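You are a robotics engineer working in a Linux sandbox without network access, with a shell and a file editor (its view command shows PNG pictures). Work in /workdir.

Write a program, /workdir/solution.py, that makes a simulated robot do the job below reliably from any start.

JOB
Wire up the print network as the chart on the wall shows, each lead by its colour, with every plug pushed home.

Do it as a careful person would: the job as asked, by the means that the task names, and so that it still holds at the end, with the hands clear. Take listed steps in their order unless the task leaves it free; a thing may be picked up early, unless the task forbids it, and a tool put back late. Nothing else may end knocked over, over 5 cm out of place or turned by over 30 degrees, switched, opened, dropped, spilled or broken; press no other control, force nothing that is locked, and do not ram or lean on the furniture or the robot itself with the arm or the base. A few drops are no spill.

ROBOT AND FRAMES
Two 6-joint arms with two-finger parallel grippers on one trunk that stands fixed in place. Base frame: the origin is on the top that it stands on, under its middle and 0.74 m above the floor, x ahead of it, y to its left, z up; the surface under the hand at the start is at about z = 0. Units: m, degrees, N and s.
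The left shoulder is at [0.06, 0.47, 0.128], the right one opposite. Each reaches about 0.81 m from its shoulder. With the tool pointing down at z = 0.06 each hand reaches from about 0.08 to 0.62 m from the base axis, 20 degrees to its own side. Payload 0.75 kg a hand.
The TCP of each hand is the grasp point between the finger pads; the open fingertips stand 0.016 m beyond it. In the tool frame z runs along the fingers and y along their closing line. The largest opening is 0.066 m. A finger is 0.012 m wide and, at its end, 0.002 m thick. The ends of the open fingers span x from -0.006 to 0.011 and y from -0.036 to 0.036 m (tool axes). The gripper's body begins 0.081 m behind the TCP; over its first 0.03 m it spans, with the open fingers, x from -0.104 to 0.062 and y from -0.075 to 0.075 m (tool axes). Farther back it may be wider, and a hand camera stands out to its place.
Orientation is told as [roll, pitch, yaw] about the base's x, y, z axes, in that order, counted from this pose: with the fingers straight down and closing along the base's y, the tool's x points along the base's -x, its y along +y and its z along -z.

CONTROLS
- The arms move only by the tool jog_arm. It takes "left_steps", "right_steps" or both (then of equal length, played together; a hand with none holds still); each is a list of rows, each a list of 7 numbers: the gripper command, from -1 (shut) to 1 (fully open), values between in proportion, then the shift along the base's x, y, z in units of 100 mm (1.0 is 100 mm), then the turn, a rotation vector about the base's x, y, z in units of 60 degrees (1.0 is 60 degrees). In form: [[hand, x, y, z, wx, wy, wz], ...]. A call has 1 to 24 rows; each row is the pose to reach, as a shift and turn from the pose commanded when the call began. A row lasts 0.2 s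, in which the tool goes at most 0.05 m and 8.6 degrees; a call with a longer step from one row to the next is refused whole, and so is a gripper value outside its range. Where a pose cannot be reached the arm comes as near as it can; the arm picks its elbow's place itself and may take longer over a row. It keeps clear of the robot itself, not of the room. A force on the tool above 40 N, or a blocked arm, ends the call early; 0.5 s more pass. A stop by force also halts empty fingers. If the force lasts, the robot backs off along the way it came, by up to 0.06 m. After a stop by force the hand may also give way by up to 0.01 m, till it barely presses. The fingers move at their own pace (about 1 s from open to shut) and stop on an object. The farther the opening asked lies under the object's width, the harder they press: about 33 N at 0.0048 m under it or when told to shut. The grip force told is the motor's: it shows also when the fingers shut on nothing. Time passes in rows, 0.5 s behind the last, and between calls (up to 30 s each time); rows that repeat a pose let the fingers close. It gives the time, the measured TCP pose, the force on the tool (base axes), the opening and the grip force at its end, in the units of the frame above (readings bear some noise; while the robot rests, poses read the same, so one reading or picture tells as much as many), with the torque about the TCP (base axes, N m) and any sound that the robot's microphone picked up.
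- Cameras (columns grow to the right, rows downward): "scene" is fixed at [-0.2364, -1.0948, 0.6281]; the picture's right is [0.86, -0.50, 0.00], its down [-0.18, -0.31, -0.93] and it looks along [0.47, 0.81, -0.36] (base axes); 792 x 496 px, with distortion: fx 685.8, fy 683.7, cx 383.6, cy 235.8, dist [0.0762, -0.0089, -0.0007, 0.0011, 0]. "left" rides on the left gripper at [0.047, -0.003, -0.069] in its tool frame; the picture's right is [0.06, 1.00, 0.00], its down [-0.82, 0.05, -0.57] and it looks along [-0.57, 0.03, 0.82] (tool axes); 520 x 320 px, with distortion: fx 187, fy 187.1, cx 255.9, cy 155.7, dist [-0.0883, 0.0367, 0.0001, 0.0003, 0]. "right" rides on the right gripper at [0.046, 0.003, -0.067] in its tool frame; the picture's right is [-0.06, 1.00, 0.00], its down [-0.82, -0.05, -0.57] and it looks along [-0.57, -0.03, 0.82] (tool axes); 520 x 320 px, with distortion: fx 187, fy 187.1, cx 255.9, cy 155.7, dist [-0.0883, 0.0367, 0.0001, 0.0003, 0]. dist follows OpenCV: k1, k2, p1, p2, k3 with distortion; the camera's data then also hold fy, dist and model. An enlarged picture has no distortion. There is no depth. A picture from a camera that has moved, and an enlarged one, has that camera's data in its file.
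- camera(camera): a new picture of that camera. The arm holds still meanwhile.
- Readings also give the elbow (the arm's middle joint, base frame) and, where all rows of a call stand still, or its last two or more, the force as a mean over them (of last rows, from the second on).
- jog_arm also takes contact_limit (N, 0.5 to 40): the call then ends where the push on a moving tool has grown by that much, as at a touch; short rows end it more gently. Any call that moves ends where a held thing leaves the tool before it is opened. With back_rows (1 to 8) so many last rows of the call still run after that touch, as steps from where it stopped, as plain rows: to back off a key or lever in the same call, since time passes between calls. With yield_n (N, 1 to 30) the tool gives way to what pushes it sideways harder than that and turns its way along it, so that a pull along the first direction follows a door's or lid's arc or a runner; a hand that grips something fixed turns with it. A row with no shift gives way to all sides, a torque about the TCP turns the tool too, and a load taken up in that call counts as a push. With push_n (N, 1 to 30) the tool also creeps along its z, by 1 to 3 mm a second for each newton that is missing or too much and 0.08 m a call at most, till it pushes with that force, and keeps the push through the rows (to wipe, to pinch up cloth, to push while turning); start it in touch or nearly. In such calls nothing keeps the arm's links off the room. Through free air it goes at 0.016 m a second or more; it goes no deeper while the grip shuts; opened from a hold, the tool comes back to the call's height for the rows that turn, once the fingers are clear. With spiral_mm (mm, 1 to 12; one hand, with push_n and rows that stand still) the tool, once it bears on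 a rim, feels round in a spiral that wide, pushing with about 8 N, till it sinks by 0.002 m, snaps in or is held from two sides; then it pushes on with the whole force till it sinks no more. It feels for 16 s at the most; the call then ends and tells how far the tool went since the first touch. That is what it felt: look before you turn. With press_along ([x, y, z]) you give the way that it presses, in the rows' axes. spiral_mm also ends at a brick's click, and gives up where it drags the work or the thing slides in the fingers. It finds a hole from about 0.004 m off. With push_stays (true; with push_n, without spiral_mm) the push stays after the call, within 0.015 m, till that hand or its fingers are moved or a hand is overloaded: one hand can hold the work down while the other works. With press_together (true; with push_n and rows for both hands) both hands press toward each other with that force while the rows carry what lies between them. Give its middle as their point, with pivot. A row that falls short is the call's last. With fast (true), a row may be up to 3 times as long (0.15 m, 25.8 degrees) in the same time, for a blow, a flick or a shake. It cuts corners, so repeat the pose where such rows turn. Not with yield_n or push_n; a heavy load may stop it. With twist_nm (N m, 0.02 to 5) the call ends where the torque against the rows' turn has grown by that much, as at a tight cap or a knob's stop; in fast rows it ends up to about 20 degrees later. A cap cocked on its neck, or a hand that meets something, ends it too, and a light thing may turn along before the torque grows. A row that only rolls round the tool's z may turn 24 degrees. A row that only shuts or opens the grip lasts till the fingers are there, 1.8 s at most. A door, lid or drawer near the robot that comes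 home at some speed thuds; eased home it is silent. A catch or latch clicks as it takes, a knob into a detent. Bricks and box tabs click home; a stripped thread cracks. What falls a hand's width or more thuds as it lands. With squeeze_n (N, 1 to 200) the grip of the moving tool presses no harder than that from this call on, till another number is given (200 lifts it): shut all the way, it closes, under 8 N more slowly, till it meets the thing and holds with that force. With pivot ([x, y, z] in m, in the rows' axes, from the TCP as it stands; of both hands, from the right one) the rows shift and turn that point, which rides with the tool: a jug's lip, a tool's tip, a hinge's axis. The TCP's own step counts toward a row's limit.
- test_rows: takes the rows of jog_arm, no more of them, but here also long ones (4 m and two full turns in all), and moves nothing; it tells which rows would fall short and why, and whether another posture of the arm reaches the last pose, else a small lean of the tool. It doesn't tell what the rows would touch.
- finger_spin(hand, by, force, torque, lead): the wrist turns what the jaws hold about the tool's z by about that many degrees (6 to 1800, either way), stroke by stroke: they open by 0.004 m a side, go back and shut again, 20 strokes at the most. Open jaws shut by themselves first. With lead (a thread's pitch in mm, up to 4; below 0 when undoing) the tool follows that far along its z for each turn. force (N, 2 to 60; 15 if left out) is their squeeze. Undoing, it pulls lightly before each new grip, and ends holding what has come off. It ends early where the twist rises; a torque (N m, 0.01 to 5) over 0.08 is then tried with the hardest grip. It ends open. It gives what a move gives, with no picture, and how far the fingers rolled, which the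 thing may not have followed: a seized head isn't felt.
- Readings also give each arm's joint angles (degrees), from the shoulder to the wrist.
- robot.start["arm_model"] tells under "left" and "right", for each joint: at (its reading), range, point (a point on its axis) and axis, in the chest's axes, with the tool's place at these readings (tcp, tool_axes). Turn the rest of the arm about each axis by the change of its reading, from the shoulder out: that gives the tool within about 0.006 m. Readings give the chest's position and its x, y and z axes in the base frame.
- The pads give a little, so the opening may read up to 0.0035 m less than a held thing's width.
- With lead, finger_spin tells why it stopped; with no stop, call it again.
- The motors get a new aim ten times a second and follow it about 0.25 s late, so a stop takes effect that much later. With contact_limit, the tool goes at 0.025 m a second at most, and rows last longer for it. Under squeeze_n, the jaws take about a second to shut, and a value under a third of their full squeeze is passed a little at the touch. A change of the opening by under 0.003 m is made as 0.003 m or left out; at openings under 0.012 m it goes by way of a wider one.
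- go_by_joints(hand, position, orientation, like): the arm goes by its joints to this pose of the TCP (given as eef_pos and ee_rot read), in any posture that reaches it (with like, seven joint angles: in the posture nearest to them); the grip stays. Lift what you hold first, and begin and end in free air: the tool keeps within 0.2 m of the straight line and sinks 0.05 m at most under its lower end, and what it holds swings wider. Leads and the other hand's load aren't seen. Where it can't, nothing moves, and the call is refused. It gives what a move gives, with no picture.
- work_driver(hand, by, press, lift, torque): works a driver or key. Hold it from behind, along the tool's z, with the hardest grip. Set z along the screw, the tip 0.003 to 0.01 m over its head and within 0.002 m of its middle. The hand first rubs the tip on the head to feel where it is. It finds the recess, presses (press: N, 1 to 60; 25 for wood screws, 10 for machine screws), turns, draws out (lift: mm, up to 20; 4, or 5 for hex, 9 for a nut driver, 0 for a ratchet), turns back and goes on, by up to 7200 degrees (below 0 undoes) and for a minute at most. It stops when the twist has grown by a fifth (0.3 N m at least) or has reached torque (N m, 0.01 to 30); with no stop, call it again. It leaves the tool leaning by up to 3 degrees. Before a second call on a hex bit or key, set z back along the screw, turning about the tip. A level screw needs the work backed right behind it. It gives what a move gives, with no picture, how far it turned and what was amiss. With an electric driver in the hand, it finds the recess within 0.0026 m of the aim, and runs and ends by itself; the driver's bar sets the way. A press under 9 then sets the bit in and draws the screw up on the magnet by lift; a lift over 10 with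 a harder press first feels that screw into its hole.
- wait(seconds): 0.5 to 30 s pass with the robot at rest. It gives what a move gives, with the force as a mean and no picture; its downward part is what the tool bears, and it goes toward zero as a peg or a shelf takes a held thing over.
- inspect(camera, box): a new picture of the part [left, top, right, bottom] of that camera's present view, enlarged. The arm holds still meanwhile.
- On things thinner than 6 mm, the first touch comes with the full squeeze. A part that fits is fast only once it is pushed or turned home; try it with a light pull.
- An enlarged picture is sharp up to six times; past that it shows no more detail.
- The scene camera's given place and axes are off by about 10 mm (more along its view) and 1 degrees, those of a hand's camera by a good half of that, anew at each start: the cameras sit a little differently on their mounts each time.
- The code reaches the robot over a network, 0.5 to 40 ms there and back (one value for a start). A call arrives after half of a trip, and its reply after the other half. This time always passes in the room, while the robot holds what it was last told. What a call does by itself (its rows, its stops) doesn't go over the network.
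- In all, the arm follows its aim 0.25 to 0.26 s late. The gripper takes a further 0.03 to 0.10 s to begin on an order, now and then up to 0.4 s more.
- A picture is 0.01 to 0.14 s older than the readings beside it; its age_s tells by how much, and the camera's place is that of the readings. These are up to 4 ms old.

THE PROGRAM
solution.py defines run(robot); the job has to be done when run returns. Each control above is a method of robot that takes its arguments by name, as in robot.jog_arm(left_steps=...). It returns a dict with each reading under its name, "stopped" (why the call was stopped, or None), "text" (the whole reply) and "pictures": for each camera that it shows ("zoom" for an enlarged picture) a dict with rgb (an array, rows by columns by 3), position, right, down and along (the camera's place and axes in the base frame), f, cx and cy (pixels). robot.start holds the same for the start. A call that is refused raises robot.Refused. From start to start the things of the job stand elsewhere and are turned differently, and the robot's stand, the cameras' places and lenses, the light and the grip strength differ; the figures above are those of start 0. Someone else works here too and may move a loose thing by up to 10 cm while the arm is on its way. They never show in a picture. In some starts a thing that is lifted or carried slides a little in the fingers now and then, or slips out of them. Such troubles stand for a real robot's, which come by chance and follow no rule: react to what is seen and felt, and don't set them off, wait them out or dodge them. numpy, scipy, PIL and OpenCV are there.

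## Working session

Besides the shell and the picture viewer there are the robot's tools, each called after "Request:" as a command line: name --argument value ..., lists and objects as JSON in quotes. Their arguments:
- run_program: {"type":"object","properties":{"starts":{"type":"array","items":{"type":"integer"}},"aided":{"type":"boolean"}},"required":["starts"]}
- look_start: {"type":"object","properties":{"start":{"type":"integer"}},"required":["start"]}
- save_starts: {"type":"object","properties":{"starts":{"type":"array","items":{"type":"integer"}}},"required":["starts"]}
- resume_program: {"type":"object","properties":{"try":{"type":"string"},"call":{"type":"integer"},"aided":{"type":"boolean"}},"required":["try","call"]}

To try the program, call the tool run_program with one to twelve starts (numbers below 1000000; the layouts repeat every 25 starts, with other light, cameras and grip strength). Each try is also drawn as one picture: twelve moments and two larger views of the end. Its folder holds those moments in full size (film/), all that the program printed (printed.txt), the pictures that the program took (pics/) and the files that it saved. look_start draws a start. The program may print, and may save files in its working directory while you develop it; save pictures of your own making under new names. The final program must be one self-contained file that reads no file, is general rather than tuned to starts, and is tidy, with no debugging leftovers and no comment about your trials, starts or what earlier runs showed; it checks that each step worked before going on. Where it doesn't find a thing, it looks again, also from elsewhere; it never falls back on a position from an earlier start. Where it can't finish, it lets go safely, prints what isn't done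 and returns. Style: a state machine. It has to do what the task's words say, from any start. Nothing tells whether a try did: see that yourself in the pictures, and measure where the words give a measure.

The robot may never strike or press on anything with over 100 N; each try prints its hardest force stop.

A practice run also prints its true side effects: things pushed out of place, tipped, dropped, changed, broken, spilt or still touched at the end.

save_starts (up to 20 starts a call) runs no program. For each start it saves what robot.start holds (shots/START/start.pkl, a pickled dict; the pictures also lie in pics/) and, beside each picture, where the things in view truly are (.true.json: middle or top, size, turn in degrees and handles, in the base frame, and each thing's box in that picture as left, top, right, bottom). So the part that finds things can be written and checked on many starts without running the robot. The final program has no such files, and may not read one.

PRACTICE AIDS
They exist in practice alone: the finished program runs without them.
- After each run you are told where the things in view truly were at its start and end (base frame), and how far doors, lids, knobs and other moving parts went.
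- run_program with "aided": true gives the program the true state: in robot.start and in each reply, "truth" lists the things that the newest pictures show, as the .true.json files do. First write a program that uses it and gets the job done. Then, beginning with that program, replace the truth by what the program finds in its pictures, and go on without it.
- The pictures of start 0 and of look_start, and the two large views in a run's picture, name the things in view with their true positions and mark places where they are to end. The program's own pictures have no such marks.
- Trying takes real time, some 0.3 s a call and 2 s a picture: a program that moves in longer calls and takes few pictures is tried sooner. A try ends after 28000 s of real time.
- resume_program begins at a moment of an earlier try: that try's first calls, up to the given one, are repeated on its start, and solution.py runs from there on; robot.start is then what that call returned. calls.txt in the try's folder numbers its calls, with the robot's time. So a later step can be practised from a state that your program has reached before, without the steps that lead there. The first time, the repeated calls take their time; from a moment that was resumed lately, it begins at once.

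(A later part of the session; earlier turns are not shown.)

View /workdir/v/a.png

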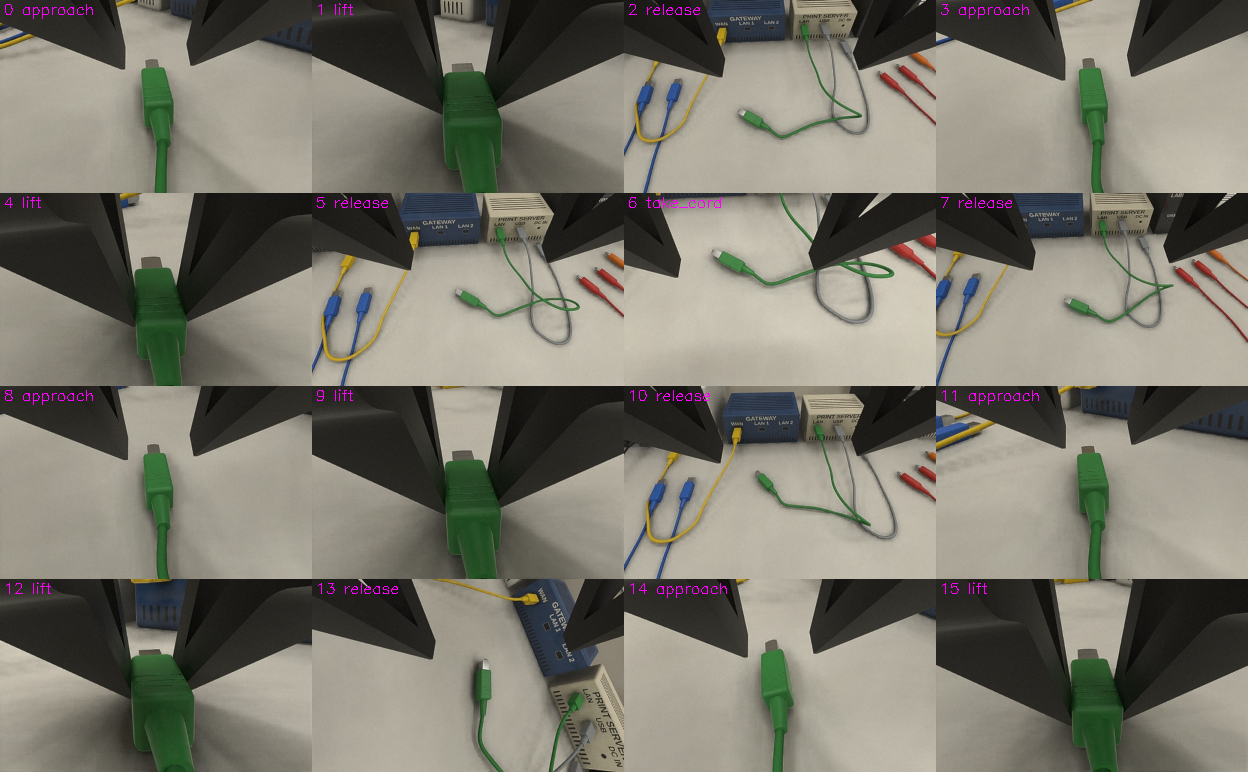

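```bash
cd /workdir && ls && cat cfg.json && wc -l src/* && cat src/70_job*
```

```text
__pycache__
an1.py
an2.py
ba.pkl
ba.py
ba2.pkl
ba2.py
build.py
cfg.json
cl.py
core.py
core_old.py
cr.py
dev.py
dims.py
e1.py
e2.py
e3.py
e4.py
e5.py
e6.py
e7.py
e8.py
ed.py
es.py
f1.py
f2.py
f3.py
f4.py
fm.py
glyph.py
glyph2.py
glyphs.pkl
glyphs.txt
grey.pkl
gs.py
labels.pkl
lg.sh
lib0.py
lm.py
lv.py
m1.py
meas.py
mont.py
mosaic.png
mv.py
old_50_arm.py
old_70_job.py
outs.py
pi.py
pics
pk.py
plot.py
pv.sh
runs
shim.py
shots
sm.py
solution.py
src
src_029
src_034
src_037
src_041
start0
t1.py
t10.py
t11.py
t12.py
t2.py
t3.pkl
t3.py
t4.py
t5.py
t6.py
t7.py
t8.py
t9.py
v
x1.py
x2.py
x3.py
x4.py
x5.py
{"resume":["041_start30",213],"calls":310,"exec":"x1.py"}
   171 src/10_geom.py
    47 src/20_font.py
   208 src/30_row.py
    52 src/35_fingers.py
   369 src/40_plugs.py
    37 src/45_chart.py
   401 src/50_arm.py
   762 src/70_job.py
  2047 total


# ---------------------------------------------------------------------------------------------
# The job
# ---------------------------------------------------------------------------------------------

WIDE, NEAR, CLOSE = 320, 260, 220       # widths of the enlarged pictures, in the camera's pixels
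OPENING = 26 * MM                       # wide enough for a plug, narrow enough for its neighbours
NARROW = 15 * MM                        # for a cord
SHUT = 3 * MM
HOVER = 45 * MM
GRIPS = np.array([4, 4, -1, 8]) * MM    # grasp points behind a plug's middle, for one try after another
TILTS = (30, 30, 40, 25)                # of the hand, likewise
AIMS = np.array([0.7, 0.7, 2.7, -1.3]) * MM         # heights above a socket's middle, likewise
PUSHES = ((10, 0, 0), (17, 0, 0), (18, 2, 0), (18, -2, 0), (18, 0, 1.5), (18, 0, -1.5),     # N, pitch, yaw
          (23, 3, 0), (23, -3, 0), (23, 0, 2.5), (23, 0, -2.5), (27, 1.5, 0), (27, -1.5, 0))
MOST_SETBACKS = 14                      # for one socket, or for all that belongs to no socket
MOST_SEARCHES = 8                       # for one lead
SURVEY = [(-0.11, y) for y in (-0.38, -0.16, 0.06, 0.27)]


def backed(tool, distance):
    return tool @ frame(origin=(0, 0, -distance))


def home(socket):
    """The pose of a plug that is pushed home."""
    return shifted(socket.pose, [-BODY / 2 - 2 * MM, 0, 0])


def leaning(socket):
    """The pose of a plug that has come out and hangs by its tip."""
    return socket.pose @ frame(turn([0, -25 * DEG, 0])) @ frame(origin=-SHAPES[socket.kind].tip)


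def grasp_for(plug, kind, tilt, behind=GRIPS[0]):
    """The tool's pose for taking a plug, on the table or in a socket, down to its underside."""
    height = SHAPES[kind].height / 2
    level = frame(turn([0, 0, heading(plug)]), [*plug[:2, 3], height if plug[2, 3] < 0.03 else plug[2, 3]])
    reach = -(hand_points(0)[:4] @ tilted(tilt).T)[:, 2].min()
    return level @ frame(tilted(tilt), [-behind, 0, reach + 1.2 * MM - height])


def crowding(tool, sockets):
    """From 0 to 1: how much the plugs in these sockets are in the way of the open fingers."""
    spines = [apply(home(socket), SPINE - [15 * MM, 0, 0]) for socket in sockets]
    return ramp(min((finger_distance(tool, OPENING, spine) for spine in spines), default=1), 12 * MM, 0)


@dataclass
class Task:
    """One plug on its way into one socket."""
    colour: str
    socket: Socket
    plug: Plug
    arm: Arm
    tilt: float
    direct: bool = True         # if not, it first has to be laid down somewhere handier
    by_cord: bool = False       # the fingers can't get at it where it is
    latched: bool = False       # it has snapped in before and was only drawn out a little, so it won't snap again
    landing: tuple = None       # the pose and the opening at which the fingers come down
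    pull: np.ndarray = None     # on its cord
    held: np.ndarray = None     # its pose in the tool's frame
    entries: int = 0

    @property
    def kind(self):
        return self.socket.kind

    @property
    def shape(self):
        return SHAPES[self.kind]

    @property
    def gripped(self):
        return self.arm.opening == 0 and self.shape.height - 3 * MM < self.arm.gap < self.shape.width + 1.5 * MM

    @property
    def on_its_side(self):
        """Whether the fingers, whose pads give a little, hold the plug by its top and its underside."""
        return self.kind != "dc" and self.arm.gap < self.shape.height - 0.45 * MM

    @property
    def shade(self):
        """The name of the colour that the plug shows between the fingers."""
        return self.colour.replace("grey", "shaded grey")

    @property
    def snapped(self):
        return "snap" in self.arm.heard

    @property
    def backward(self):
        """The level direction from the plug, as it was last seen, toward its cord."""
        return -unit(self.plug.pose[:3, 0] * [1, 1, 0])

    @property
    def tip_in_tool(self):
        return apply(self.held, self.shape.tip)

    @property
    def tip(self):
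        """Where the plug's tip is, from the middle of the socket's mouth."""
        return apply(self.arm.tool, self.tip_in_tool) - self.socket.pose[:3, 3]

    def tool_at(self, depth, aside=(0, 0), pitch=0, yaw=0):
        """The tool's pose at which the plug's tip is this deep in its socket."""
        tip = self.socket.pose @ frame(turn([0, pitch * DEG, yaw * DEG]), [depth, *aside])
        return tip @ frame(origin=-self.shape.tip) @ inverse(self.held)

    def check_grip(self):
        if not self.gripped:
            raise Setback("the fingers don't hold the plug")

    def is_well_held(self):
        """Whether the fingers have the middle of the plug's body, so that a push won't turn it in them."""
        fingertips = apply(inverse(self.held), hand_points(0)[:4])
        pitch = np.arcsin((tilted(self.tilt) @ self.held[:3, 0])[2])
        return -7 * MM < fingertips[:, 0].mean() < 10 * MM and fingertips[:, 2].min() < 0 and abs(pitch) < 14 * DEG

    def press(self, force, pitch=0, yaw=0):
        goal = self.tool_at(self.tip[0] + np.sign(force) * MM, self.tip[1:], pitch, yaw)
        return self.arm.press(goal, self.tip_in_tool, force)


class Job:
    """The state machine. Each state is a method that returns the next state, or None at the end."""

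    def __init__(self, robot):
        self.troubles = Setback, robot.Refused
        self.left, self.right = Arm(robot, "left"), Arm(robot, "right")
        self.working = None
        self.calibrated = []
        self.wiring = {}                                    # socket: colour
        self.loose = {colour: [] for colour in COLOURS}     # the plugs on the table
        self.proud = {}                                     # socket: a plug that is in it, but not home
        self.seated = set()
        self.checked = set()
        self.setbacks = Counter()
        self.failed_checks = Counter()
        self.searches = Counter()
        self.rolls = Counter()
        self.task = None

    def run(self, state):
        while state is not None:
            try:
                state = self.step(state)
            except self.troubles as trouble:
                state = self.after_setback(state, trouble)

    def step(self, state):
        return state()

    def after_setback(self, state, trouble):
        task = self.task
        print(f"{state.__name__}{f' ({task.socket.name})' if task else ''}: {trouble}")
        if state == self.finish:
            return None
        self.setbacks[task and task.socket] += 1
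        if self.setbacks[None] > MOST_SETBACKS:
            return self.finish
        if task is None or state == self.release:
            self.task = None
            return self.choose
        lost = task.arm.gap < 2 * MM
        if lost and state in (self.enter, self.push, self.withdraw):
            self.proud[task.socket] = Plug(home(task.socket), 0)
        if lost or task.held is None or state == self.put_down:
            return self.release
        return self.withdraw if state in (self.enter, self.push) else self.put_down

    # Looking

    def park(self, arm):
        arm.travel(inverse(arm.calibration.row()) @ frame(tilted(0), [0.34, 0.42 * arm.side, 0.21]))

    def use(self, arm):
        if self.working is not arm:
            self.park(self.left if arm is self.right else self.right)
            self.working = arm
        return arm

    def look(self, target, width, held=(), sockets=()):
        """A view from where the working arm is. It shows no plugged-in plug but those in `sockets`."""
        def hulls(among):
            return [hull for socket in among for hull in SHAPES[socket.kind].hulls(home(socket))]

        return self.working.look(target, width, hulls({*self.seated, *self.proud} - {*sockets}),
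                                 [*held, *hulls(sockets)])

    def face(self, target, distance, below, tilts, yaws=(0, 20, -20, 40, -40)):
        """Turns a hand's camera on the target. Returns whether an arm could."""
        arms = [self.left, self.right] if target[1] > -0.06 else [self.right, self.left]
        if abs(target[1] + 0.06) < 0.08:
            arms.sort(key=lambda arm: arm is not self.working)
        for arm in arms:
            pose = arm.viewpoint(target, distance, below, tilts, yaws)
            if pose is not None:
                with suppress(Unreachable):
                    self.use(arm).travel(pose, FULL_GAP)
                    return True
        return False

    def open_sockets(self, colour):
        return [socket for socket in SOCKETS
                if self.wiring[socket] == colour and socket not in self.seated and socket not in self.proud]

    def missing(self):
        """The open sockets of the leads that have a plug whose place is not known."""
        return [socket for colour, plugs in self.loose.items() for socket in self.open_sockets(colour)
                if len(plugs) < len(self.open_sockets(colour)) and self.setbacks[socket] < MOST_SETBACKS]

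    def note_plugs(self, view, colour):
        """Brings the list of a colour's loose plugs up to date, and returns the ones in view."""
        sockets = self.open_sockets(colour)
        least = 0.35 if all(self.searches[socket] < 4 for socket in sockets) else 0.22
        seen = view.loose_plugs(colour, sockets[0].kind, least)[:len(sockets)] if sockets else []
        kept = [plug for plug in self.loose[colour] if not view.shows_plug(plug.pose)
                and all(separation(plug.pose, other.pose) > 12 * MM for other in seen)]
        self.loose[colour] = sorted(seen + kept, key=lambda plug: -plug.score - 0.25 * (plug in seen))[:len(sockets)]
        return seen

    def look_at_table(self, x, y, distances=(0.33, 0.28), yaws=(0, 20, -20, 40, -40)):
        if any(self.face(np.array([x, y, 0]), distance, 24, (10, 0, -10, 20), yaws) for distance in distances):
            view = self.look(np.array([x + 0.02, y, 0]), WIDE)
            for colour in COLOURS:
                self.note_plugs(view, colour)

    def look_at_held(self):
        expected = self.task.arm.tool @ self.task.held
        return self.look(apply(expected, [5 * MM, 0, 5 * MM]), CLOSE, held=self.task.shape.hulls(expected))

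    def find_held(self, pitches, reach):
        """Fits the plug in the hand to a new picture. Returns its pose in the tool's frame, how well
        that matches, and how well the pose known so far matches."""
        task, arm, view = self.task, self.task.arm, self.look_at_held()
        expected = arm.tool @ task.held
        poses = [expected @ frame(turn([0, pitch * DEG, 0])) for pitch in pitches]
        shifts = grid(np.arange(-reach, reach + 1), [0], np.arange(-reach, reach + 1)) * MM @ expected[:3, :3].T
        lead = task.shade, task.kind
        start, best = view.best_match(*lead, poses, shifts)
        near, score = view.best_match(*lead, poses[:1], shifts[np.abs(shifts).max(axis=1) < 3.5 * MM])
        start, prior = (near, expected) if score > best - 0.08 else (start, start)
        pose = view.refine(*lead, start, prior, spread(np.array([2, 0.4, 1.5]), np.array([0.7, 2.5, 0.7])))
        return inverse(arm.tool) @ pose, view.match(*lead, pose)[0], view.match(*lead, expected)[0]

    def find_in_socket(self, view, socket):
        colour = self.wiring[socket]
        poses = [socket.pose @ frame(turn([0, 0, yaw * DEG])) @ inverse(socket.pose) @ home(socket)
                 for yaw in (0, 6, -6, 12, -12, 19, -19)]
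        start, _ = view.best_match(colour, socket.kind, poses, grid(np.arange(-12, 3.1, 0.5), [0], [0]) * MM)
        pose = view.refine(colour, socket.kind, start, start, spread(np.array([2, 0.7, 0.3]), 1))
        return Plug(pose, view.match(colour, socket.kind, pose)[0])

    # Planning

    def way(self, plug, socket):
        """The arm and the tilt that best take a plug at this pose to a socket, or None."""
        options, liked = [], TILTS[self.setbacks[socket] % len(TILTS)]
        for arm in (self.left, self.right):
            for tilt in sorted(range(15, 51, 5), key=lambda tilt: abs(tilt - liked - 1)):
                end = grasp_for(home(socket), socket.kind, tilt)
                ease = arm.ease_at(end, OPENING)
                if ease > 0.3:
                    ease = min(ease, 0.3 + arm.ease_at(shifted(end, [-0.05, 0, 0.02]), OPENING))
                if ease > 0.3:
                    ease = min(ease, 0.2 + self.ease_of_pick(arm, plug, socket.kind, tilt))
                if ease > 0.3:
                    options.append((ease - abs(tilt - liked) / 60 + 0.1 * (arm is self.working), arm, tilt))
                if ease >= 1:
                    break
        return max(options, key=lambda option: option[0])[1:] if options else None

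    def ease_of_pick(self, arm, plug, kind, tilt):
        grasp = grasp_for(plug, kind, tilt)
        return min(1 - 0.8 * crowding(grasp, self.seated),
                   *(arm.ease_at(pose, OPENING) for pose in (grasp, backed(grasp, HOVER))))

    def cord_from(self, socket, plug=None):
        """About where the cord hangs and lies, as far as it rests on this plug being in this socket."""
        colour = self.wiring[socket]
        seated = [home(other) for other in self.seated - {socket} if self.wiring[other] == colour]
        loose = [other.pose for other in self.loose[colour] if other is not plug]
        course = cord_course(home(socket), [*seated, *loose, home(socket)][0])
        return np.vstack([apply(home(socket), SPINE)[:, :2], course if seated else course[:len(course) // 2]])

    def handy_spot(self, task, near, room=0.09):
        """A free place near a point, with so much room before it, from which a plug can go to its socket."""
        others = [plug.pose for plugs in self.loose.values() for plug in plugs]
        cords = [self.cord_from(socket) for socket in self.seated]
        spots = [frame(turn([0, 0, yaw * DEG]), [x, near[1] + y, task.shape.height / 2])
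                 for x, y, yaw in grid(np.arange(-room, -0.2, -0.03), np.arange(-0.15, 0.16, 0.015), [0, 20, -20])]

        def cost(spot):
            taken = sum(ramp(separation(spot, other), 0.035, 0.015) for other in others)
< truncated lines 392-573 >
...     return np.linalg.norm(error / [3.5 * MM, 3.5 * MM, 1.8 * MM])

    def shut_at(self, pose):
        for _ in range(3):
            error = self.descend(pose)
            if error < 1:
                break
        if error > 3:
            raise Setback("the fingers don't get down to the table")
        self.task.arm.grip(0)

    def grasp(self):
        """Comes down where no cord is, and slides to the plug, so that other cords stay outside."""
        task, arm, goal = self.task, self.task.arm, self.grasp_pose()
        landing, arm.opening = task.landing
        sliding = not np.allclose(landing, goal)
        if sliding:
            arm.move(arm.first_reachable(*(backed(landing, HOVER * share) for share in (1, 0.75, 0.5))), rest=2)
        self.descend(backed(landing, 18 * MM))
        if sliding:
            self.descend(landing)
            arm.grip(OPENING)
        self.shut_at(goal)
        if task.socket in self.proud and not task.gripped:
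            self.proud[task.socket] = Plug(leaning(task.socket), 0)
        task.check_grip()
        held = inverse(arm.tool) @ task.plug.pose
        axis = unit(held[:3, 0] * [1, 0, 1])
        task.held = frame(np.column_stack([axis, [0, 1, 0], np.cross(axis, [0, 1, 0])]), held[:3, 3] * [1, 0, 1])
        self.loose[task.colour] = [plug for plug in self.loose[task.colour] if plug is not task.plug]
        return self.push if self.proud.pop(task.socket, None) else self.lift

    def lift(self):
        """Draws the plug back from under cords and plugged-in plugs before it goes up."""
        task, arm = self.task, self.task.arm
        start = arm.tool
        side = self.look_at_held().caught_side(task.colour, task.kind, start @ task.held)
        if side and self.setbacks[task.socket] < 5:
            away = np.cross([0, 0, side], task.backward) * 0.022
            arm.move(shifted(start, [0, 0, 2 * MM]), shifted(start, away + [0, 0, MM]), stride=0.012)
            task.plug, task.held = Plug(shifted(task.plug.pose, away), 0), None
            raise Setback("a cord is caught between the fingers")
        back = task.backward * np.clip(start[0, 3] + 0.09, 0 if side else 0.035, 0.07)
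        high = arm.first_reachable(*(shifted(start, back * share + [0, 0, 0.055]) for share in (1, 0.6, 0.3)),
                                   backed(start, HOVER))
        low = shifted(high, [0, 0, start[2, 3] + 0.01 - high[2, 3]])
        arm.move(shifted(start, [0, 0, 0.006]), low, high, stride=0.015)
        task.check_grip()
        return self.roll_over if task.on_its_side else self.examine if task.direct else self.put_down

    def pulls(self, view, point):
        """The short pulls on the cord at a point that sweep no other lead along, each with a cost."""
        task = self.task
        hand = grasp_for(point, task.kind, 20, 8 * MM)
        for bend, length in grid([0, 30, -30, 60, -60], [0.03, 0.045, 0.06]):
            pull = turn([0, 0, heading(point) + bend * DEG]) @ [-length, 0, 0]
            path = [shifted(hand, pull * share) for share in np.linspace(0, 1, 6)[1:]]
            swept = max(view.intrusion(task.colour, pose, SHUT, cord_height(pose)) for pose in path)
            if swept < 0.5:
                end = trailed(task.plug.pose, point[:3, 3], pull)
                pick = grasp_for(end, task.kind, 30)
                hindered = view.intrusion(task.colour, pick, OPENING + 8 * MM, cord_height(pick)) \
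                    + crowding(pick, self.seated) + ramp(abs(heading(end)), 40 * DEG, 100 * DEG) \
                    + ramp(end[0, 3], -0.18, -0.24)
                yield swept + 0.6 * hindered + abs(bend) / 400 + 2 * abs(length - 0.045), pull

    def plan_drag(self, view):
        """The arm, its hold on the cord and the pull that best draw the plug into the open."""
        task, options = self.task, []
        for index, (point, shown) in enumerate(view.follow_cord(task.colour, task.plug.pose, 17)):
            pulls = sorted(self.pulls(view, point), key=lambda pull: pull[0])[:3] if shown > 0.4 else ()
            for tilt in (30, 15, 45, 0) if pulls else ():
                hold = shifted(grasp_for(point, task.kind, tilt, 8 * MM), [0, 0, -1.2 * MM])
                clutter = view.clutter(task.colour, hold, NARROW, cord_height(hold))
                cost = 2 * clutter + crowding(shifted(hold, [0.015, 0, 0]), self.seated) - shown \
                    + 60 * point[2, 3] + 0.04 * index + abs(tilt - 25) / 150
                options += [(cost + more + 0.2 * (arm is not task.arm), arm, hold, pull)
                            for (more, pull), arm in product(pulls, (self.left, self.right)) if clutter < 0.25]
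        for _, arm, hold, pull in sorted(options, key=lambda option: option[0]):
            if arm.reaches(hold, backed(hold, HOVER), shifted(hold, pull)):
                return arm, hold, pull
        raise Setback("no place to take the cord")

    def take_cord(self):
        """Looks from the side that shows the cord apart from its other end, then takes it."""
        task = self.task
        self.checked.clear()
        self.proud.pop(task.socket, None)
        ends = [other.y for other in self.seated if self.wiring[other] == task.colour]
        target = apply(task.plug.pose, [-0.065, 0, 0])
        aside = np.array([0, sum(np.copysign(0.05, target[1] - y) for y in ends), 0])
        if not any(self.face(target + shift, 0.21, 16, (0, 10, -10, 20)) for shift in (aside, 0)):
            raise Unreachable("no view of the cord")
        view = self.look(target, WIDE)
        seen = [plug for plug in self.note_plugs(view, task.colour) if separation(plug.pose, task.plug.pose) < 8 * MM]
        task.plug = seen[0] if seen and task.plug.pose[2, 0] < 0.3 else task.plug
        task.arm, hold, task.pull = self.plan_drag(view)
        arm = self.use(task.arm)
        arm.travel(arm.first_reachable(backed(hold, 2 * HOVER), backed(hold, HOVER)), NARROW)
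        self.descend(backed(hold, 18 * MM))
        self.shut_at(hold)
        if not 1.2 * MM < arm.gap < 4 * MM:
            raise Setback("the fingers don't hold the cord alone")
        return self.drag

    def drag(self):
        """Draws the plug along the table to where it can be taken."""
        task, arm = self.task, self.task.arm
        self.loose[task.colour] = [plug for plug in self.loose[task.colour] if plug is not task.plug]
        start = shifted(arm.tool, [0, 0, 3 * MM])
        arm.move(start, shifted(start, task.pull), stride=0.012, rest=1)
        task.plug = Plug(shifted(task.plug.pose, task.pull), 0)
        self.setbacks[task.socket] += 1
        return self.release

    def examine(self):
        """Measures how the plug sits in the fingers, before its socket and against the bare table."""
        task, arm = self.task, self.task.arm
        before = task.tool_at(-0.08, (0, 0.018))
        dipped = [moved(before, np.array([0, 0, 0, 0, dip * DEG, 0])) for dip in (22, 29, 36, 14, 7)]
        arm.travel(arm.first_reachable(*dipped, task.tool_at(-0.05, (0, 0.018))))
        task.check_grip()
        held, score, _ = self.find_held((0, -4, 4, -8, 8, -13, 13, -19, 19, -26, 26), 9)
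        if score < 0.4:
            raise Setback("the plug does not show between the fingers")
        task.held = held
        if not task.is_well_held() or arm.ease_at(task.tool_at(task.shape.nose_length), OPENING) < 0:
            raise Setback("the plug has slid too far in the fingers")
        return self.align

    def align(self):
        """Brings the tip to the socket along the camera's line of sight, where a picture errs least."""
        task, arm = self.task, self.task.arm
        sight = (task.tool_at(0) @ inverse(arm.calibration.tool_in_camera))[:3, 3] - task.socket.pose[:3, 3]
        reach = unit(task.socket.pose[:2, 3] - arm.shoulder[:2])
        skid = 2 * MM * reach[0] * reach[1]         # an arm that pushes at a slant slides toward its own line

        def aside(depth):
            return sight[1:] / sight[0] * depth + [-skid, AIMS[task.entries]]

        arm.travel(task.tool_at(-0.04, aside(-0.04)))
        arm.move(task.tool_at(-14 * MM, aside(-14 * MM)), stride=0.009, rest=1)
        task.check_grip()
        held, score, before = self.find_held((0, -4, 4, -8, 8, -13, 13), 6)
        if score > max(0.7, before + 0.2) and not task.entries:
            task.held = held
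        for _ in range(8):
            depth = task.tip[0]
            if depth > -1.5 * MM or (depth > -3.5 * MM and np.linalg.norm(task.tip[1:] - aside(-MM)) < 0.8 * MM):
                break
            depth = min(0.55 * depth, -2 * MM)
            arm.edge_forward(task.tool_at(depth, aside(depth)), task.tip_in_tool)
        return self.enter

    def enter(self):
        task, arm = self.task, self.task.arm
        arm.heard.discard("snap")
        sank = arm.feel_for_hole(4 if task.entries else 3)
        task.check_grip()
        entered = (sank or task.tip[0] > 3 * MM) and np.linalg.norm(task.tip[1:]) < 6 * MM
        return self.push if entered or task.snapped else self.withdraw

    def push(self):
        """Pushes harder and harder, rocking the plug so that it can't jam, until it snaps home."""
        task, arm = self.task, self.task.arm
        start = task.tip
        for push in PUSHES[:6] if task.latched else PUSHES:
            slid = np.abs(task.tip - start) > np.array([11, 4.5, 4.5]) * MM
            if task.snapped or slid.any() or not task.gripped or task.press(*push):
                break
        arm.relax()
        if not (task.snapped or task.latched):
            return self.withdraw
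        self.seated.add(task.socket)
        return self.release

    def withdraw(self):
        """Pulls the plug out for another try. One that sticks is let go, to be gripped anew."""
        task, arm = self.task, self.task.arm
        free, task.latched = max(3 * MM, task.tip[0] - 4 * MM), False
        for force in (-9, -16, -24):
            task.press(force)
            if task.tip[0] < free:
                break
        else:
            arm.relax()
            self.proud[task.socket] = Plug(home(task.socket), 0)
            self.setbacks[task.socket] += 1
            return self.release
        arm.move(task.tool_at(-0.04, (0, 0.01)), stride=0.012)
        task.check_grip()
        task.entries += 1
        if task.entries < len(AIMS):
            return self.examine
        self.setbacks[task.socket] += 1
        return self.put_down

    def put_down(self):
        task, arm = self.task, self.task.arm
        spot = self.handy_spot(task, arm.tool[:3, 3])
        level = spot @ inverse(task.held)
        lowest = apply(level, hand_points(0)[:4])[:, 2].min()
        goals = shifted(level, [0, 0, max(2 * MM, 4 * MM - lowest)]), shifted(grasp_for(spot, task.kind, task.tilt), [0, 0, 2 * MM])
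        goal = backed(arm.first_reachable(*(backed(goal, HOVER) for goal in goals)), -HOVER)
        arm.travel(backed(goal, HOVER))
        arm.move(goal, stride=0.012, rest=1)
        task.plug = Plug(spot, 0)
        self.setbacks[task.socket] += not task.direct
        return self.release

    def roll_over(self):
        """Lays the plug down on its next face, nose first, so that the hand stays off the table."""
        task, arm = self.task, self.task.arm
        spot = self.handy_spot(task, arm.tool[:3, 3], 0.15)
        side = (-1) ** self.rolls[task.socket]
        self.rolls[task.socket] += 1
        turns = grid([50, 57, 65], [15, 25, 35, 45], [0, 20, -20, 40, -40, 60, -60]) * DEG
        for roll, pitch, yaw in sorted(turns, key=lambda angles: np.abs(angles) @ [-2, 0.5, 1]):
            plug = spot @ frame(turn([0, 0, yaw]) @ turn([0, pitch, 0]) @ turn([side * roll, 0, 0]))
            lowest = apply(plug, np.vstack([task.shape.body, task.shape.nose]))[:, 2].min()
            goal = shifted(plug, [0, 0, MM - lowest]) @ inverse(task.held)
            above = shifted(goal, [0, 0, 0.04])
            if apply(goal, hand_points(OPENING)[6:])[:, 2].min() > 0.015 and arm.reaches(goal, above):
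                arm.travel(above)
                arm.move(goal, stride=0.012, rest=1)
                task.plug = Plug(spot, 0)
                self.setbacks[task.socket] += 1
                return self.release
        raise Setback("the hand can't turn the plug over here")

    def release(self):
        """Lets go and backs away, then looks how the plugs lie that this may have moved."""
        task, arm = self.task, self.task.arm
        poses = [task.socket.pose, *(plug.pose for plug in self.loose[task.colour])]
        if task.socket not in self.seated:
            poses = [arm.tool, task.plug.pose]
        x, y = np.mean([pose[:2, 3] for pose in poses], axis=0)
        arm.grip(OPENING)
        clear = arm.first_reachable(backed(arm.tool, 0.035), shifted(arm.tool, [0, 0, 0.03]), arm.tool)
        high = arm.first_reachable(shifted(clear, [-0.02, 0, 0.04]), shifted(clear, [0, 0, 0.03]), clear)
        arm.move(clear, high, stride=0.015)
        self.task = None
        if self.open_sockets(task.colour):
            self.look_at_table(min(x, -0.11), y)
        return self.choose

    def check(self):
        """Looks from above whether the plugs of a few neighbouring sockets are home."""
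        waiting = sorted(self.seated - self.checked, key=lambda socket: -socket.y)
        sockets = [socket for socket in waiting if waiting[0].y - socket.y < 0.14]
        target = np.array([-0.02, (sockets[0].y + sockets[-1].y) / 2, SOCKET_HEIGHT * MM])
        sightings = {socket: [] for socket in sockets}
        for distance, tilts in ((0.2, (0, 10, -10, 20)), (0.17, (15, 25, 5))):
            if self.face(target, distance, 16, tilts):
                view = self.look(target, NEAR, sockets=sockets)
                for socket in sockets:
                    plug = self.find_in_socket(view, socket)
                    sightings[socket].append(plug)
                    gap = -apply(plug.pose, [BODY / 2, 0, 0])[0]
                    if plug.score > 0.3 and gap < (1.9 + 0.4 * min(self.failed_checks[socket], 2)) * MM:
                        self.checked.add(socket)
            if self.checked.issuperset(sockets):
                break
        for socket in set(sockets) - self.checked:
            self.seated.remove(socket)
            self.setbacks[socket] += 1
            self.failed_checks[socket] += 1
            plug = max(sightings[socket], key=lambda plug: plug.score, default=None)
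            if plug and plug.score > 0.3:
                self.proud[socket] = plug
        return self.choose

    def finish(self):
        for socket in SOCKETS:
            if socket not in self.checked:
                print(f"Not done: no {self.wiring.get(socket, 'known')} plug is home in {socket.name}.")
        for arm in (self.left, self.right):
            if arm.opening < OPENING:
                arm.grip(OPENING)
            self.park(arm)


def run(robot):
    job = Job(robot)
    job.run(job.choose)
```

```bash
cd /workdir && sed -n 275,470p src/70_job.py
```

```text
    def ease_of_pick(self, arm, plug, kind, tilt):
        grasp = grasp_for(plug, kind, tilt)
        return min(1 - 0.8 * crowding(grasp, self.seated),
                   *(arm.ease_at(pose, OPENING) for pose in (grasp, backed(grasp, HOVER))))

    def cord_from(self, socket, plug=None):
        """About where the cord hangs and lies, as far as it rests on this plug being in this socket."""
        colour = self.wiring[socket]
        seated = [home(other) for other in self.seated - {socket} if self.wiring[other] == colour]
        loose = [other.pose for other in self.loose[colour] if other is not plug]
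        course = cord_course(home(socket), [*seated, *loose, home(socket)][0])
        return np.vstack([apply(home(socket), SPINE)[:, :2], course if seated else course[:len(course) // 2]])

    def handy_spot(self, task, near, room=0.09):
        """A free place near a point, with so much room before it, from which a plug can go to its socket."""
        others = [plug.pose for plugs in self.loose.values() for plug in plugs]
        cords = [self.cord_from(socket) for socket in self.seated]
        spots = [frame(turn([0, 0, yaw * DEG]), [x, near[1] + y, task.shape.height / 2])
                 for x, y, yaw in grid(np.arange(-room, -0.2, -0.03), np.arange(-0.15, 0.16, 0.015), [0, 20, -20])]

        def cost(spot):
            taken = sum(ramp(separation(spot, other), 0.035, 0.015) for other in others)
            taken += max((ramp(distance_to_grip(cord, spot), 0.035, 0.012) for cord in cords), default=0)
            taken += ramp(separation(spot, task.plug.pose), 0.025, 0.01) / 3
            return taken + 3 * abs(spot[1, 3] - near[1]) + abs(spot[0, 3] + 0.1) + abs(heading(spot)) / 5

        for spot in sorted(spots, key=cost):
            if self.ease_of_pick(task.arm, spot, task.kind, task.tilt) > 0.3 and self.way(spot, task.socket):
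                return spot
        raise Setback("no place to lay the plug down")

    def task_for(self, plug, socket):
        colour, way = self.wiring[socket], self.way(plug.pose, socket)
        if socket in self.proud:
            return way and Task(colour, socket, plug, *way, by_cord=plug.pose[2, 0] > 0.3,
                                latched=self.failed_checks[socket] in (1, 3))
        picks = ((self.ease_of_pick(arm, plug.pose, socket.kind, tilt) - abs(tilt - 15) / 100, arm, tilt)
                 for arm in (self.left, self.right) for tilt in range(-20, 61, 10))
        arm, tilt = way or max(picks, key=lambda pick: pick[0])[1:]
        under = any(distance_to_grip(self.cord_from(other), plug.pose) < 0.011
                    for other in self.seated if self.wiring[other] == colour)
        awkward = self.ease_of_pick(arm, plug.pose, socket.kind, tilt) < 0.21 or self.setbacks[socket] % 5 == 4
        return Task(colour, socket, plug, arm, tilt, direct=bool(way) and not under, by_cord=awkward)

    def cost(self, plug, socket):
        """Low for what is best done now. A plugged-in lead hangs over what lies before its socket."""
        colour = self.wiring[socket]
        cost = abs(plug.pose[1, 3] - socket.y) - 0.3 * (len(self.open_sockets(colour)) == 1)
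        cost += 0.5 * max(0, self.setbacks[socket] - 2) + 2 * (len(self.loose[colour]) < len(self.open_sockets(colour)))
        cord = self.cord_from(socket, plug)
        for other in (other.pose for plugs in self.loose.values() for other in plugs if other is not plug):
            cost += 2 * ramp(distance_to_grip(cord, other), 0.035, 0.012) + crowding(grasp_for(other, socket.kind, 35), [socket])
        return cost

    def pairs(self):
        """The plugs that are not home yet, each with its socket, the most pressing first."""
        pairs = []
        for colour, plugs in self.loose.items():
            sockets, plugs = self.open_sockets(colour), sorted(plugs, key=lambda plug: -plug.pose[1, 3])
            if len(plugs) == 1:
                sockets.sort(key=lambda socket: abs(socket.y - plugs[0].pose[1, 3]))
            pairs += zip(plugs, sockets)
        pairs = [(plug, socket) for socket, plug in self.proud.items()] + sorted(pairs, key=lambda pair: self.cost(*pair))
        return [(plug, socket) for plug, socket in pairs if self.setbacks[socket] < MOST_SETBACKS]

    # States

    def choose(self):
        if len(self.calibrated) < 2:
            return self.calibrate
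        if not self.wiring:
            return self.read_chart
        for arm in (self.left, self.right):
            if "pop" in arm.heard and self.seated - self.checked:
                return self.check
            arm.heard.clear()
        searches = min((self.searches[socket] for socket in self.missing()), default=MOST_SEARCHES)
        for plug, socket in self.pairs() if searches > 1 else ():
            self.task = self.task_for(plug, socket)
            if self.task is not None:
                return self.take_cord if self.task.by_cord else self.approach
        if searches < MOST_SEARCHES:
            return self.search
        return self.check if self.seated - self.checked else self.finish

    def calibrate(self):
        """Finds where one hand's camera sits, and where the row is as that arm reads it."""
        arm = self.use(self.right if self.calibrated else self.left)
        calibration, tries = arm.calibration, self.setbacks[None]
        base = inverse(calibration.row())
        arm.travel(base @ frame(tilted(-10, 15 * (tries % 3) * arm.side), [0.30 - 0.02 * (tries % 4), 0.22 * arm.side, 0.17]), 0.03)
        tool, share = fit_fingers(arm.picture(arm.tool[:3, 3], NEAR), arm.gap, arm.stated_mount)
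        if share < 0.6 - 0.05 * tries:
            raise Setback("the fingers' outline does not match")
        calibration.tool_in_camera, calibration.camera_in_tool = tool, inverse(tool)
        arm.travel(base @ frame(tilted(25), [0.33 - 0.02 * (tries % 2), (0.15 + 0.04 * (tries % 3)) * arm.side, 0.17]), FULL_GAP)
        if not self.look(apply(arm.camera, [0, -0.02, 0.1]), NEAR).landmarks:
            raise Setback("the devices are not in view")
        inner, outer = (0, 0.23) if arm is self.left else (-0.17, -0.43)
        landmarks = []
        for y, distance, tilts, yaws in ((inner, 0.16, (35, 25, 45), (0, 15, 30)), (outer, 0.17, (15, 25), (-15, 0)),
                                         (inner, 0.2, (25, 35, 15), (15, 30, 0))):
            pose = arm.viewpoint(np.array([0, y, 0.05]), distance, 3, tilts, yaws)
            if pose is not None:
                arm.travel(pose)
                landmarks.append(self.look(np.array([0, y, 0.04]), NEAR).landmarks)
        if sum(count > 300 for count in landmarks) < 2:
            arm.calibration = Calibration(arm.kinematics, arm.stated_mount)
            raise Setback("the fronts do not match")
        self.calibrated.append(arm)
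        return self.choose

    def read_chart(self):
        """Each hand reads its half of the chart, counting from its own end."""
        half, tries, colours = len(SOCKETS) // 2, self.setbacks[None], {}
        for arm, y in ((self.right, -0.27), (self.left, 0.15)):
            target = np.array([WALL, y + 0.03 * arm.side * (tries % 3), 0.33 + 0.04 * (0, 1, -1)[tries // 3 % 3]])
            poses = (arm.viewpoint(target, distance, 22, (75, 70, 65, 60, 55), (0, 15)) for distance in (0.41, 0.37, 0.33))
            pose = next((pose for pose in poses if pose is not None), None)
            if pose is None:
                raise Unreachable("no view of the chart")
            self.use(arm).travel(pose, FULL_GAP)
            view = self.look(target, WIDE)
            colours[arm] = terminal_colours(view.picture, view.camera)
        colours = colours[self.left][:half] + colours[self.right][-half:]
        if not is_wiring(colours):
            raise Setback(f"the chart reads as {colours}")
        self.wiring = dict(zip(SOCKETS, colours))
        return self.survey

    def survey(self):
        for spot in SURVEY[::-1]:
            self.look_at_table(*spot)
        return self.choose

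    def search(self):
        """Looks for a missing plug from other places and sides, outward from its socket."""
        socket = min(self.missing(), key=lambda socket: self.searches[socket])
        yaws = np.roll((0, 25, -25, 40, -40), -self.searches[socket])
        self.searches.update(self.open_sockets(self.wiring[socket]))
        spots = sorted(grid([-0.07, -0.18, -0.28], [0, 0.13, -0.13, 0.26, -0.26]),
                       key=lambda spot: np.hypot(spot[0] + 0.1, spot[1]))
        for x, y in spots:
            if socket in self.missing() and -0.56 < socket.y + y < 0.45:
                self.look_at_table(x, socket.y + y, (0.25,), yaws)
        return self.choose

    def grasp_pose(self):
        task = self.task
        return grasp_for(task.plug.pose, task.kind, task.tilt, GRIPS[self.setbacks[task.socket] % len(GRIPS)])

    def landing(self, view):
        """Where and how wide open the fingers come down so as to keep cords out, and the clutter there."""
        task, goal = self.task, self.grasp_pose()
        others = [(shifted(goal, task.backward * distance), OPENING) for distance in (0.012, 0.024)]
        others += [(grasp_for(point, task.kind, task.tilt, 8 * MM), NARROW)
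                   for point, shown in view.follow_cord(task.colour, task.plug.pose, 4) if shown > 0.4]
        for tilt in (task.tilt, 42):
            ahead = grasp_for(task.plug.pose, task.kind, tilt, -task.shape.tip[0] - 0.01)
            tips = apply(ahead, hand_points(0)[:4])
            if view.shows(tips).all() and tips[:, 0].max() < -0.012 and crowding(ahead, self.seated) < 0.5:
                others.append((ahead, SHUT))
        others = [(pose, opening) for pose, opening in others if task.arm.reaches(pose, backed(pose, HOVER / 2))]
        options = [(pose, opening, view.clutter(task.colour, pose, opening, 16 * MM))
                   for pose, opening in [(goal, OPENING), *others]]
        return min(options, key=lambda option: option[2] + 6 * np.linalg.norm(between(goal, option[0])[:3]))

    def approach(self):
        """Brings the open hand over the plug and makes sure, from close by, how it lies."""
        task, arm = self.task, self.use(self.task.arm)
        self.checked.clear()
        hover = backed(self.grasp_pose(), HOVER)
        arm.opening = OPENING
        arm.travel(arm.first_reachable(shifted(hover, [0, 0, 0.04]), hover))
        for _ in range(3):
            arm.move(backed(self.grasp_pose(), HOVER), rest=1)
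            was = task.plug.pose
            view = self.look(was[:3, 3], NEAR, sockets={task.socket} & {*self.proud})
            if task.socket in self.proud:
                seen = [plug for plug in [self.find_in_socket(view, task.socket)] if plug.score > 0.3]
            else:
                seen = self.note_plugs(view, task.colour)
            task.plug = min(seen, key=lambda plug: np.linalg.norm(plug.pose[:3, 3] - was[:3, 3]), default=task.plug)
            change = between(was, task.plug.pose)
            change = max(np.linalg.norm(change[:2]) / (10 * MM), abs(change[5]) / (12 * DEG))
            if not seen or change > 3:
                break
            if change < 1 and task.socket in self.proud:
                task.landing = self.grasp_pose(), OPENING
                return self.grasp
            if change < 1:
                *task.landing, clutter = self.landing(view)
                return self.take_cord if clutter > 0.45 and self.setbacks[task.socket] < 2 else self.grasp
        self.proud.pop(task.socket, None)
        raise Setback("the plug is not where it was")
```

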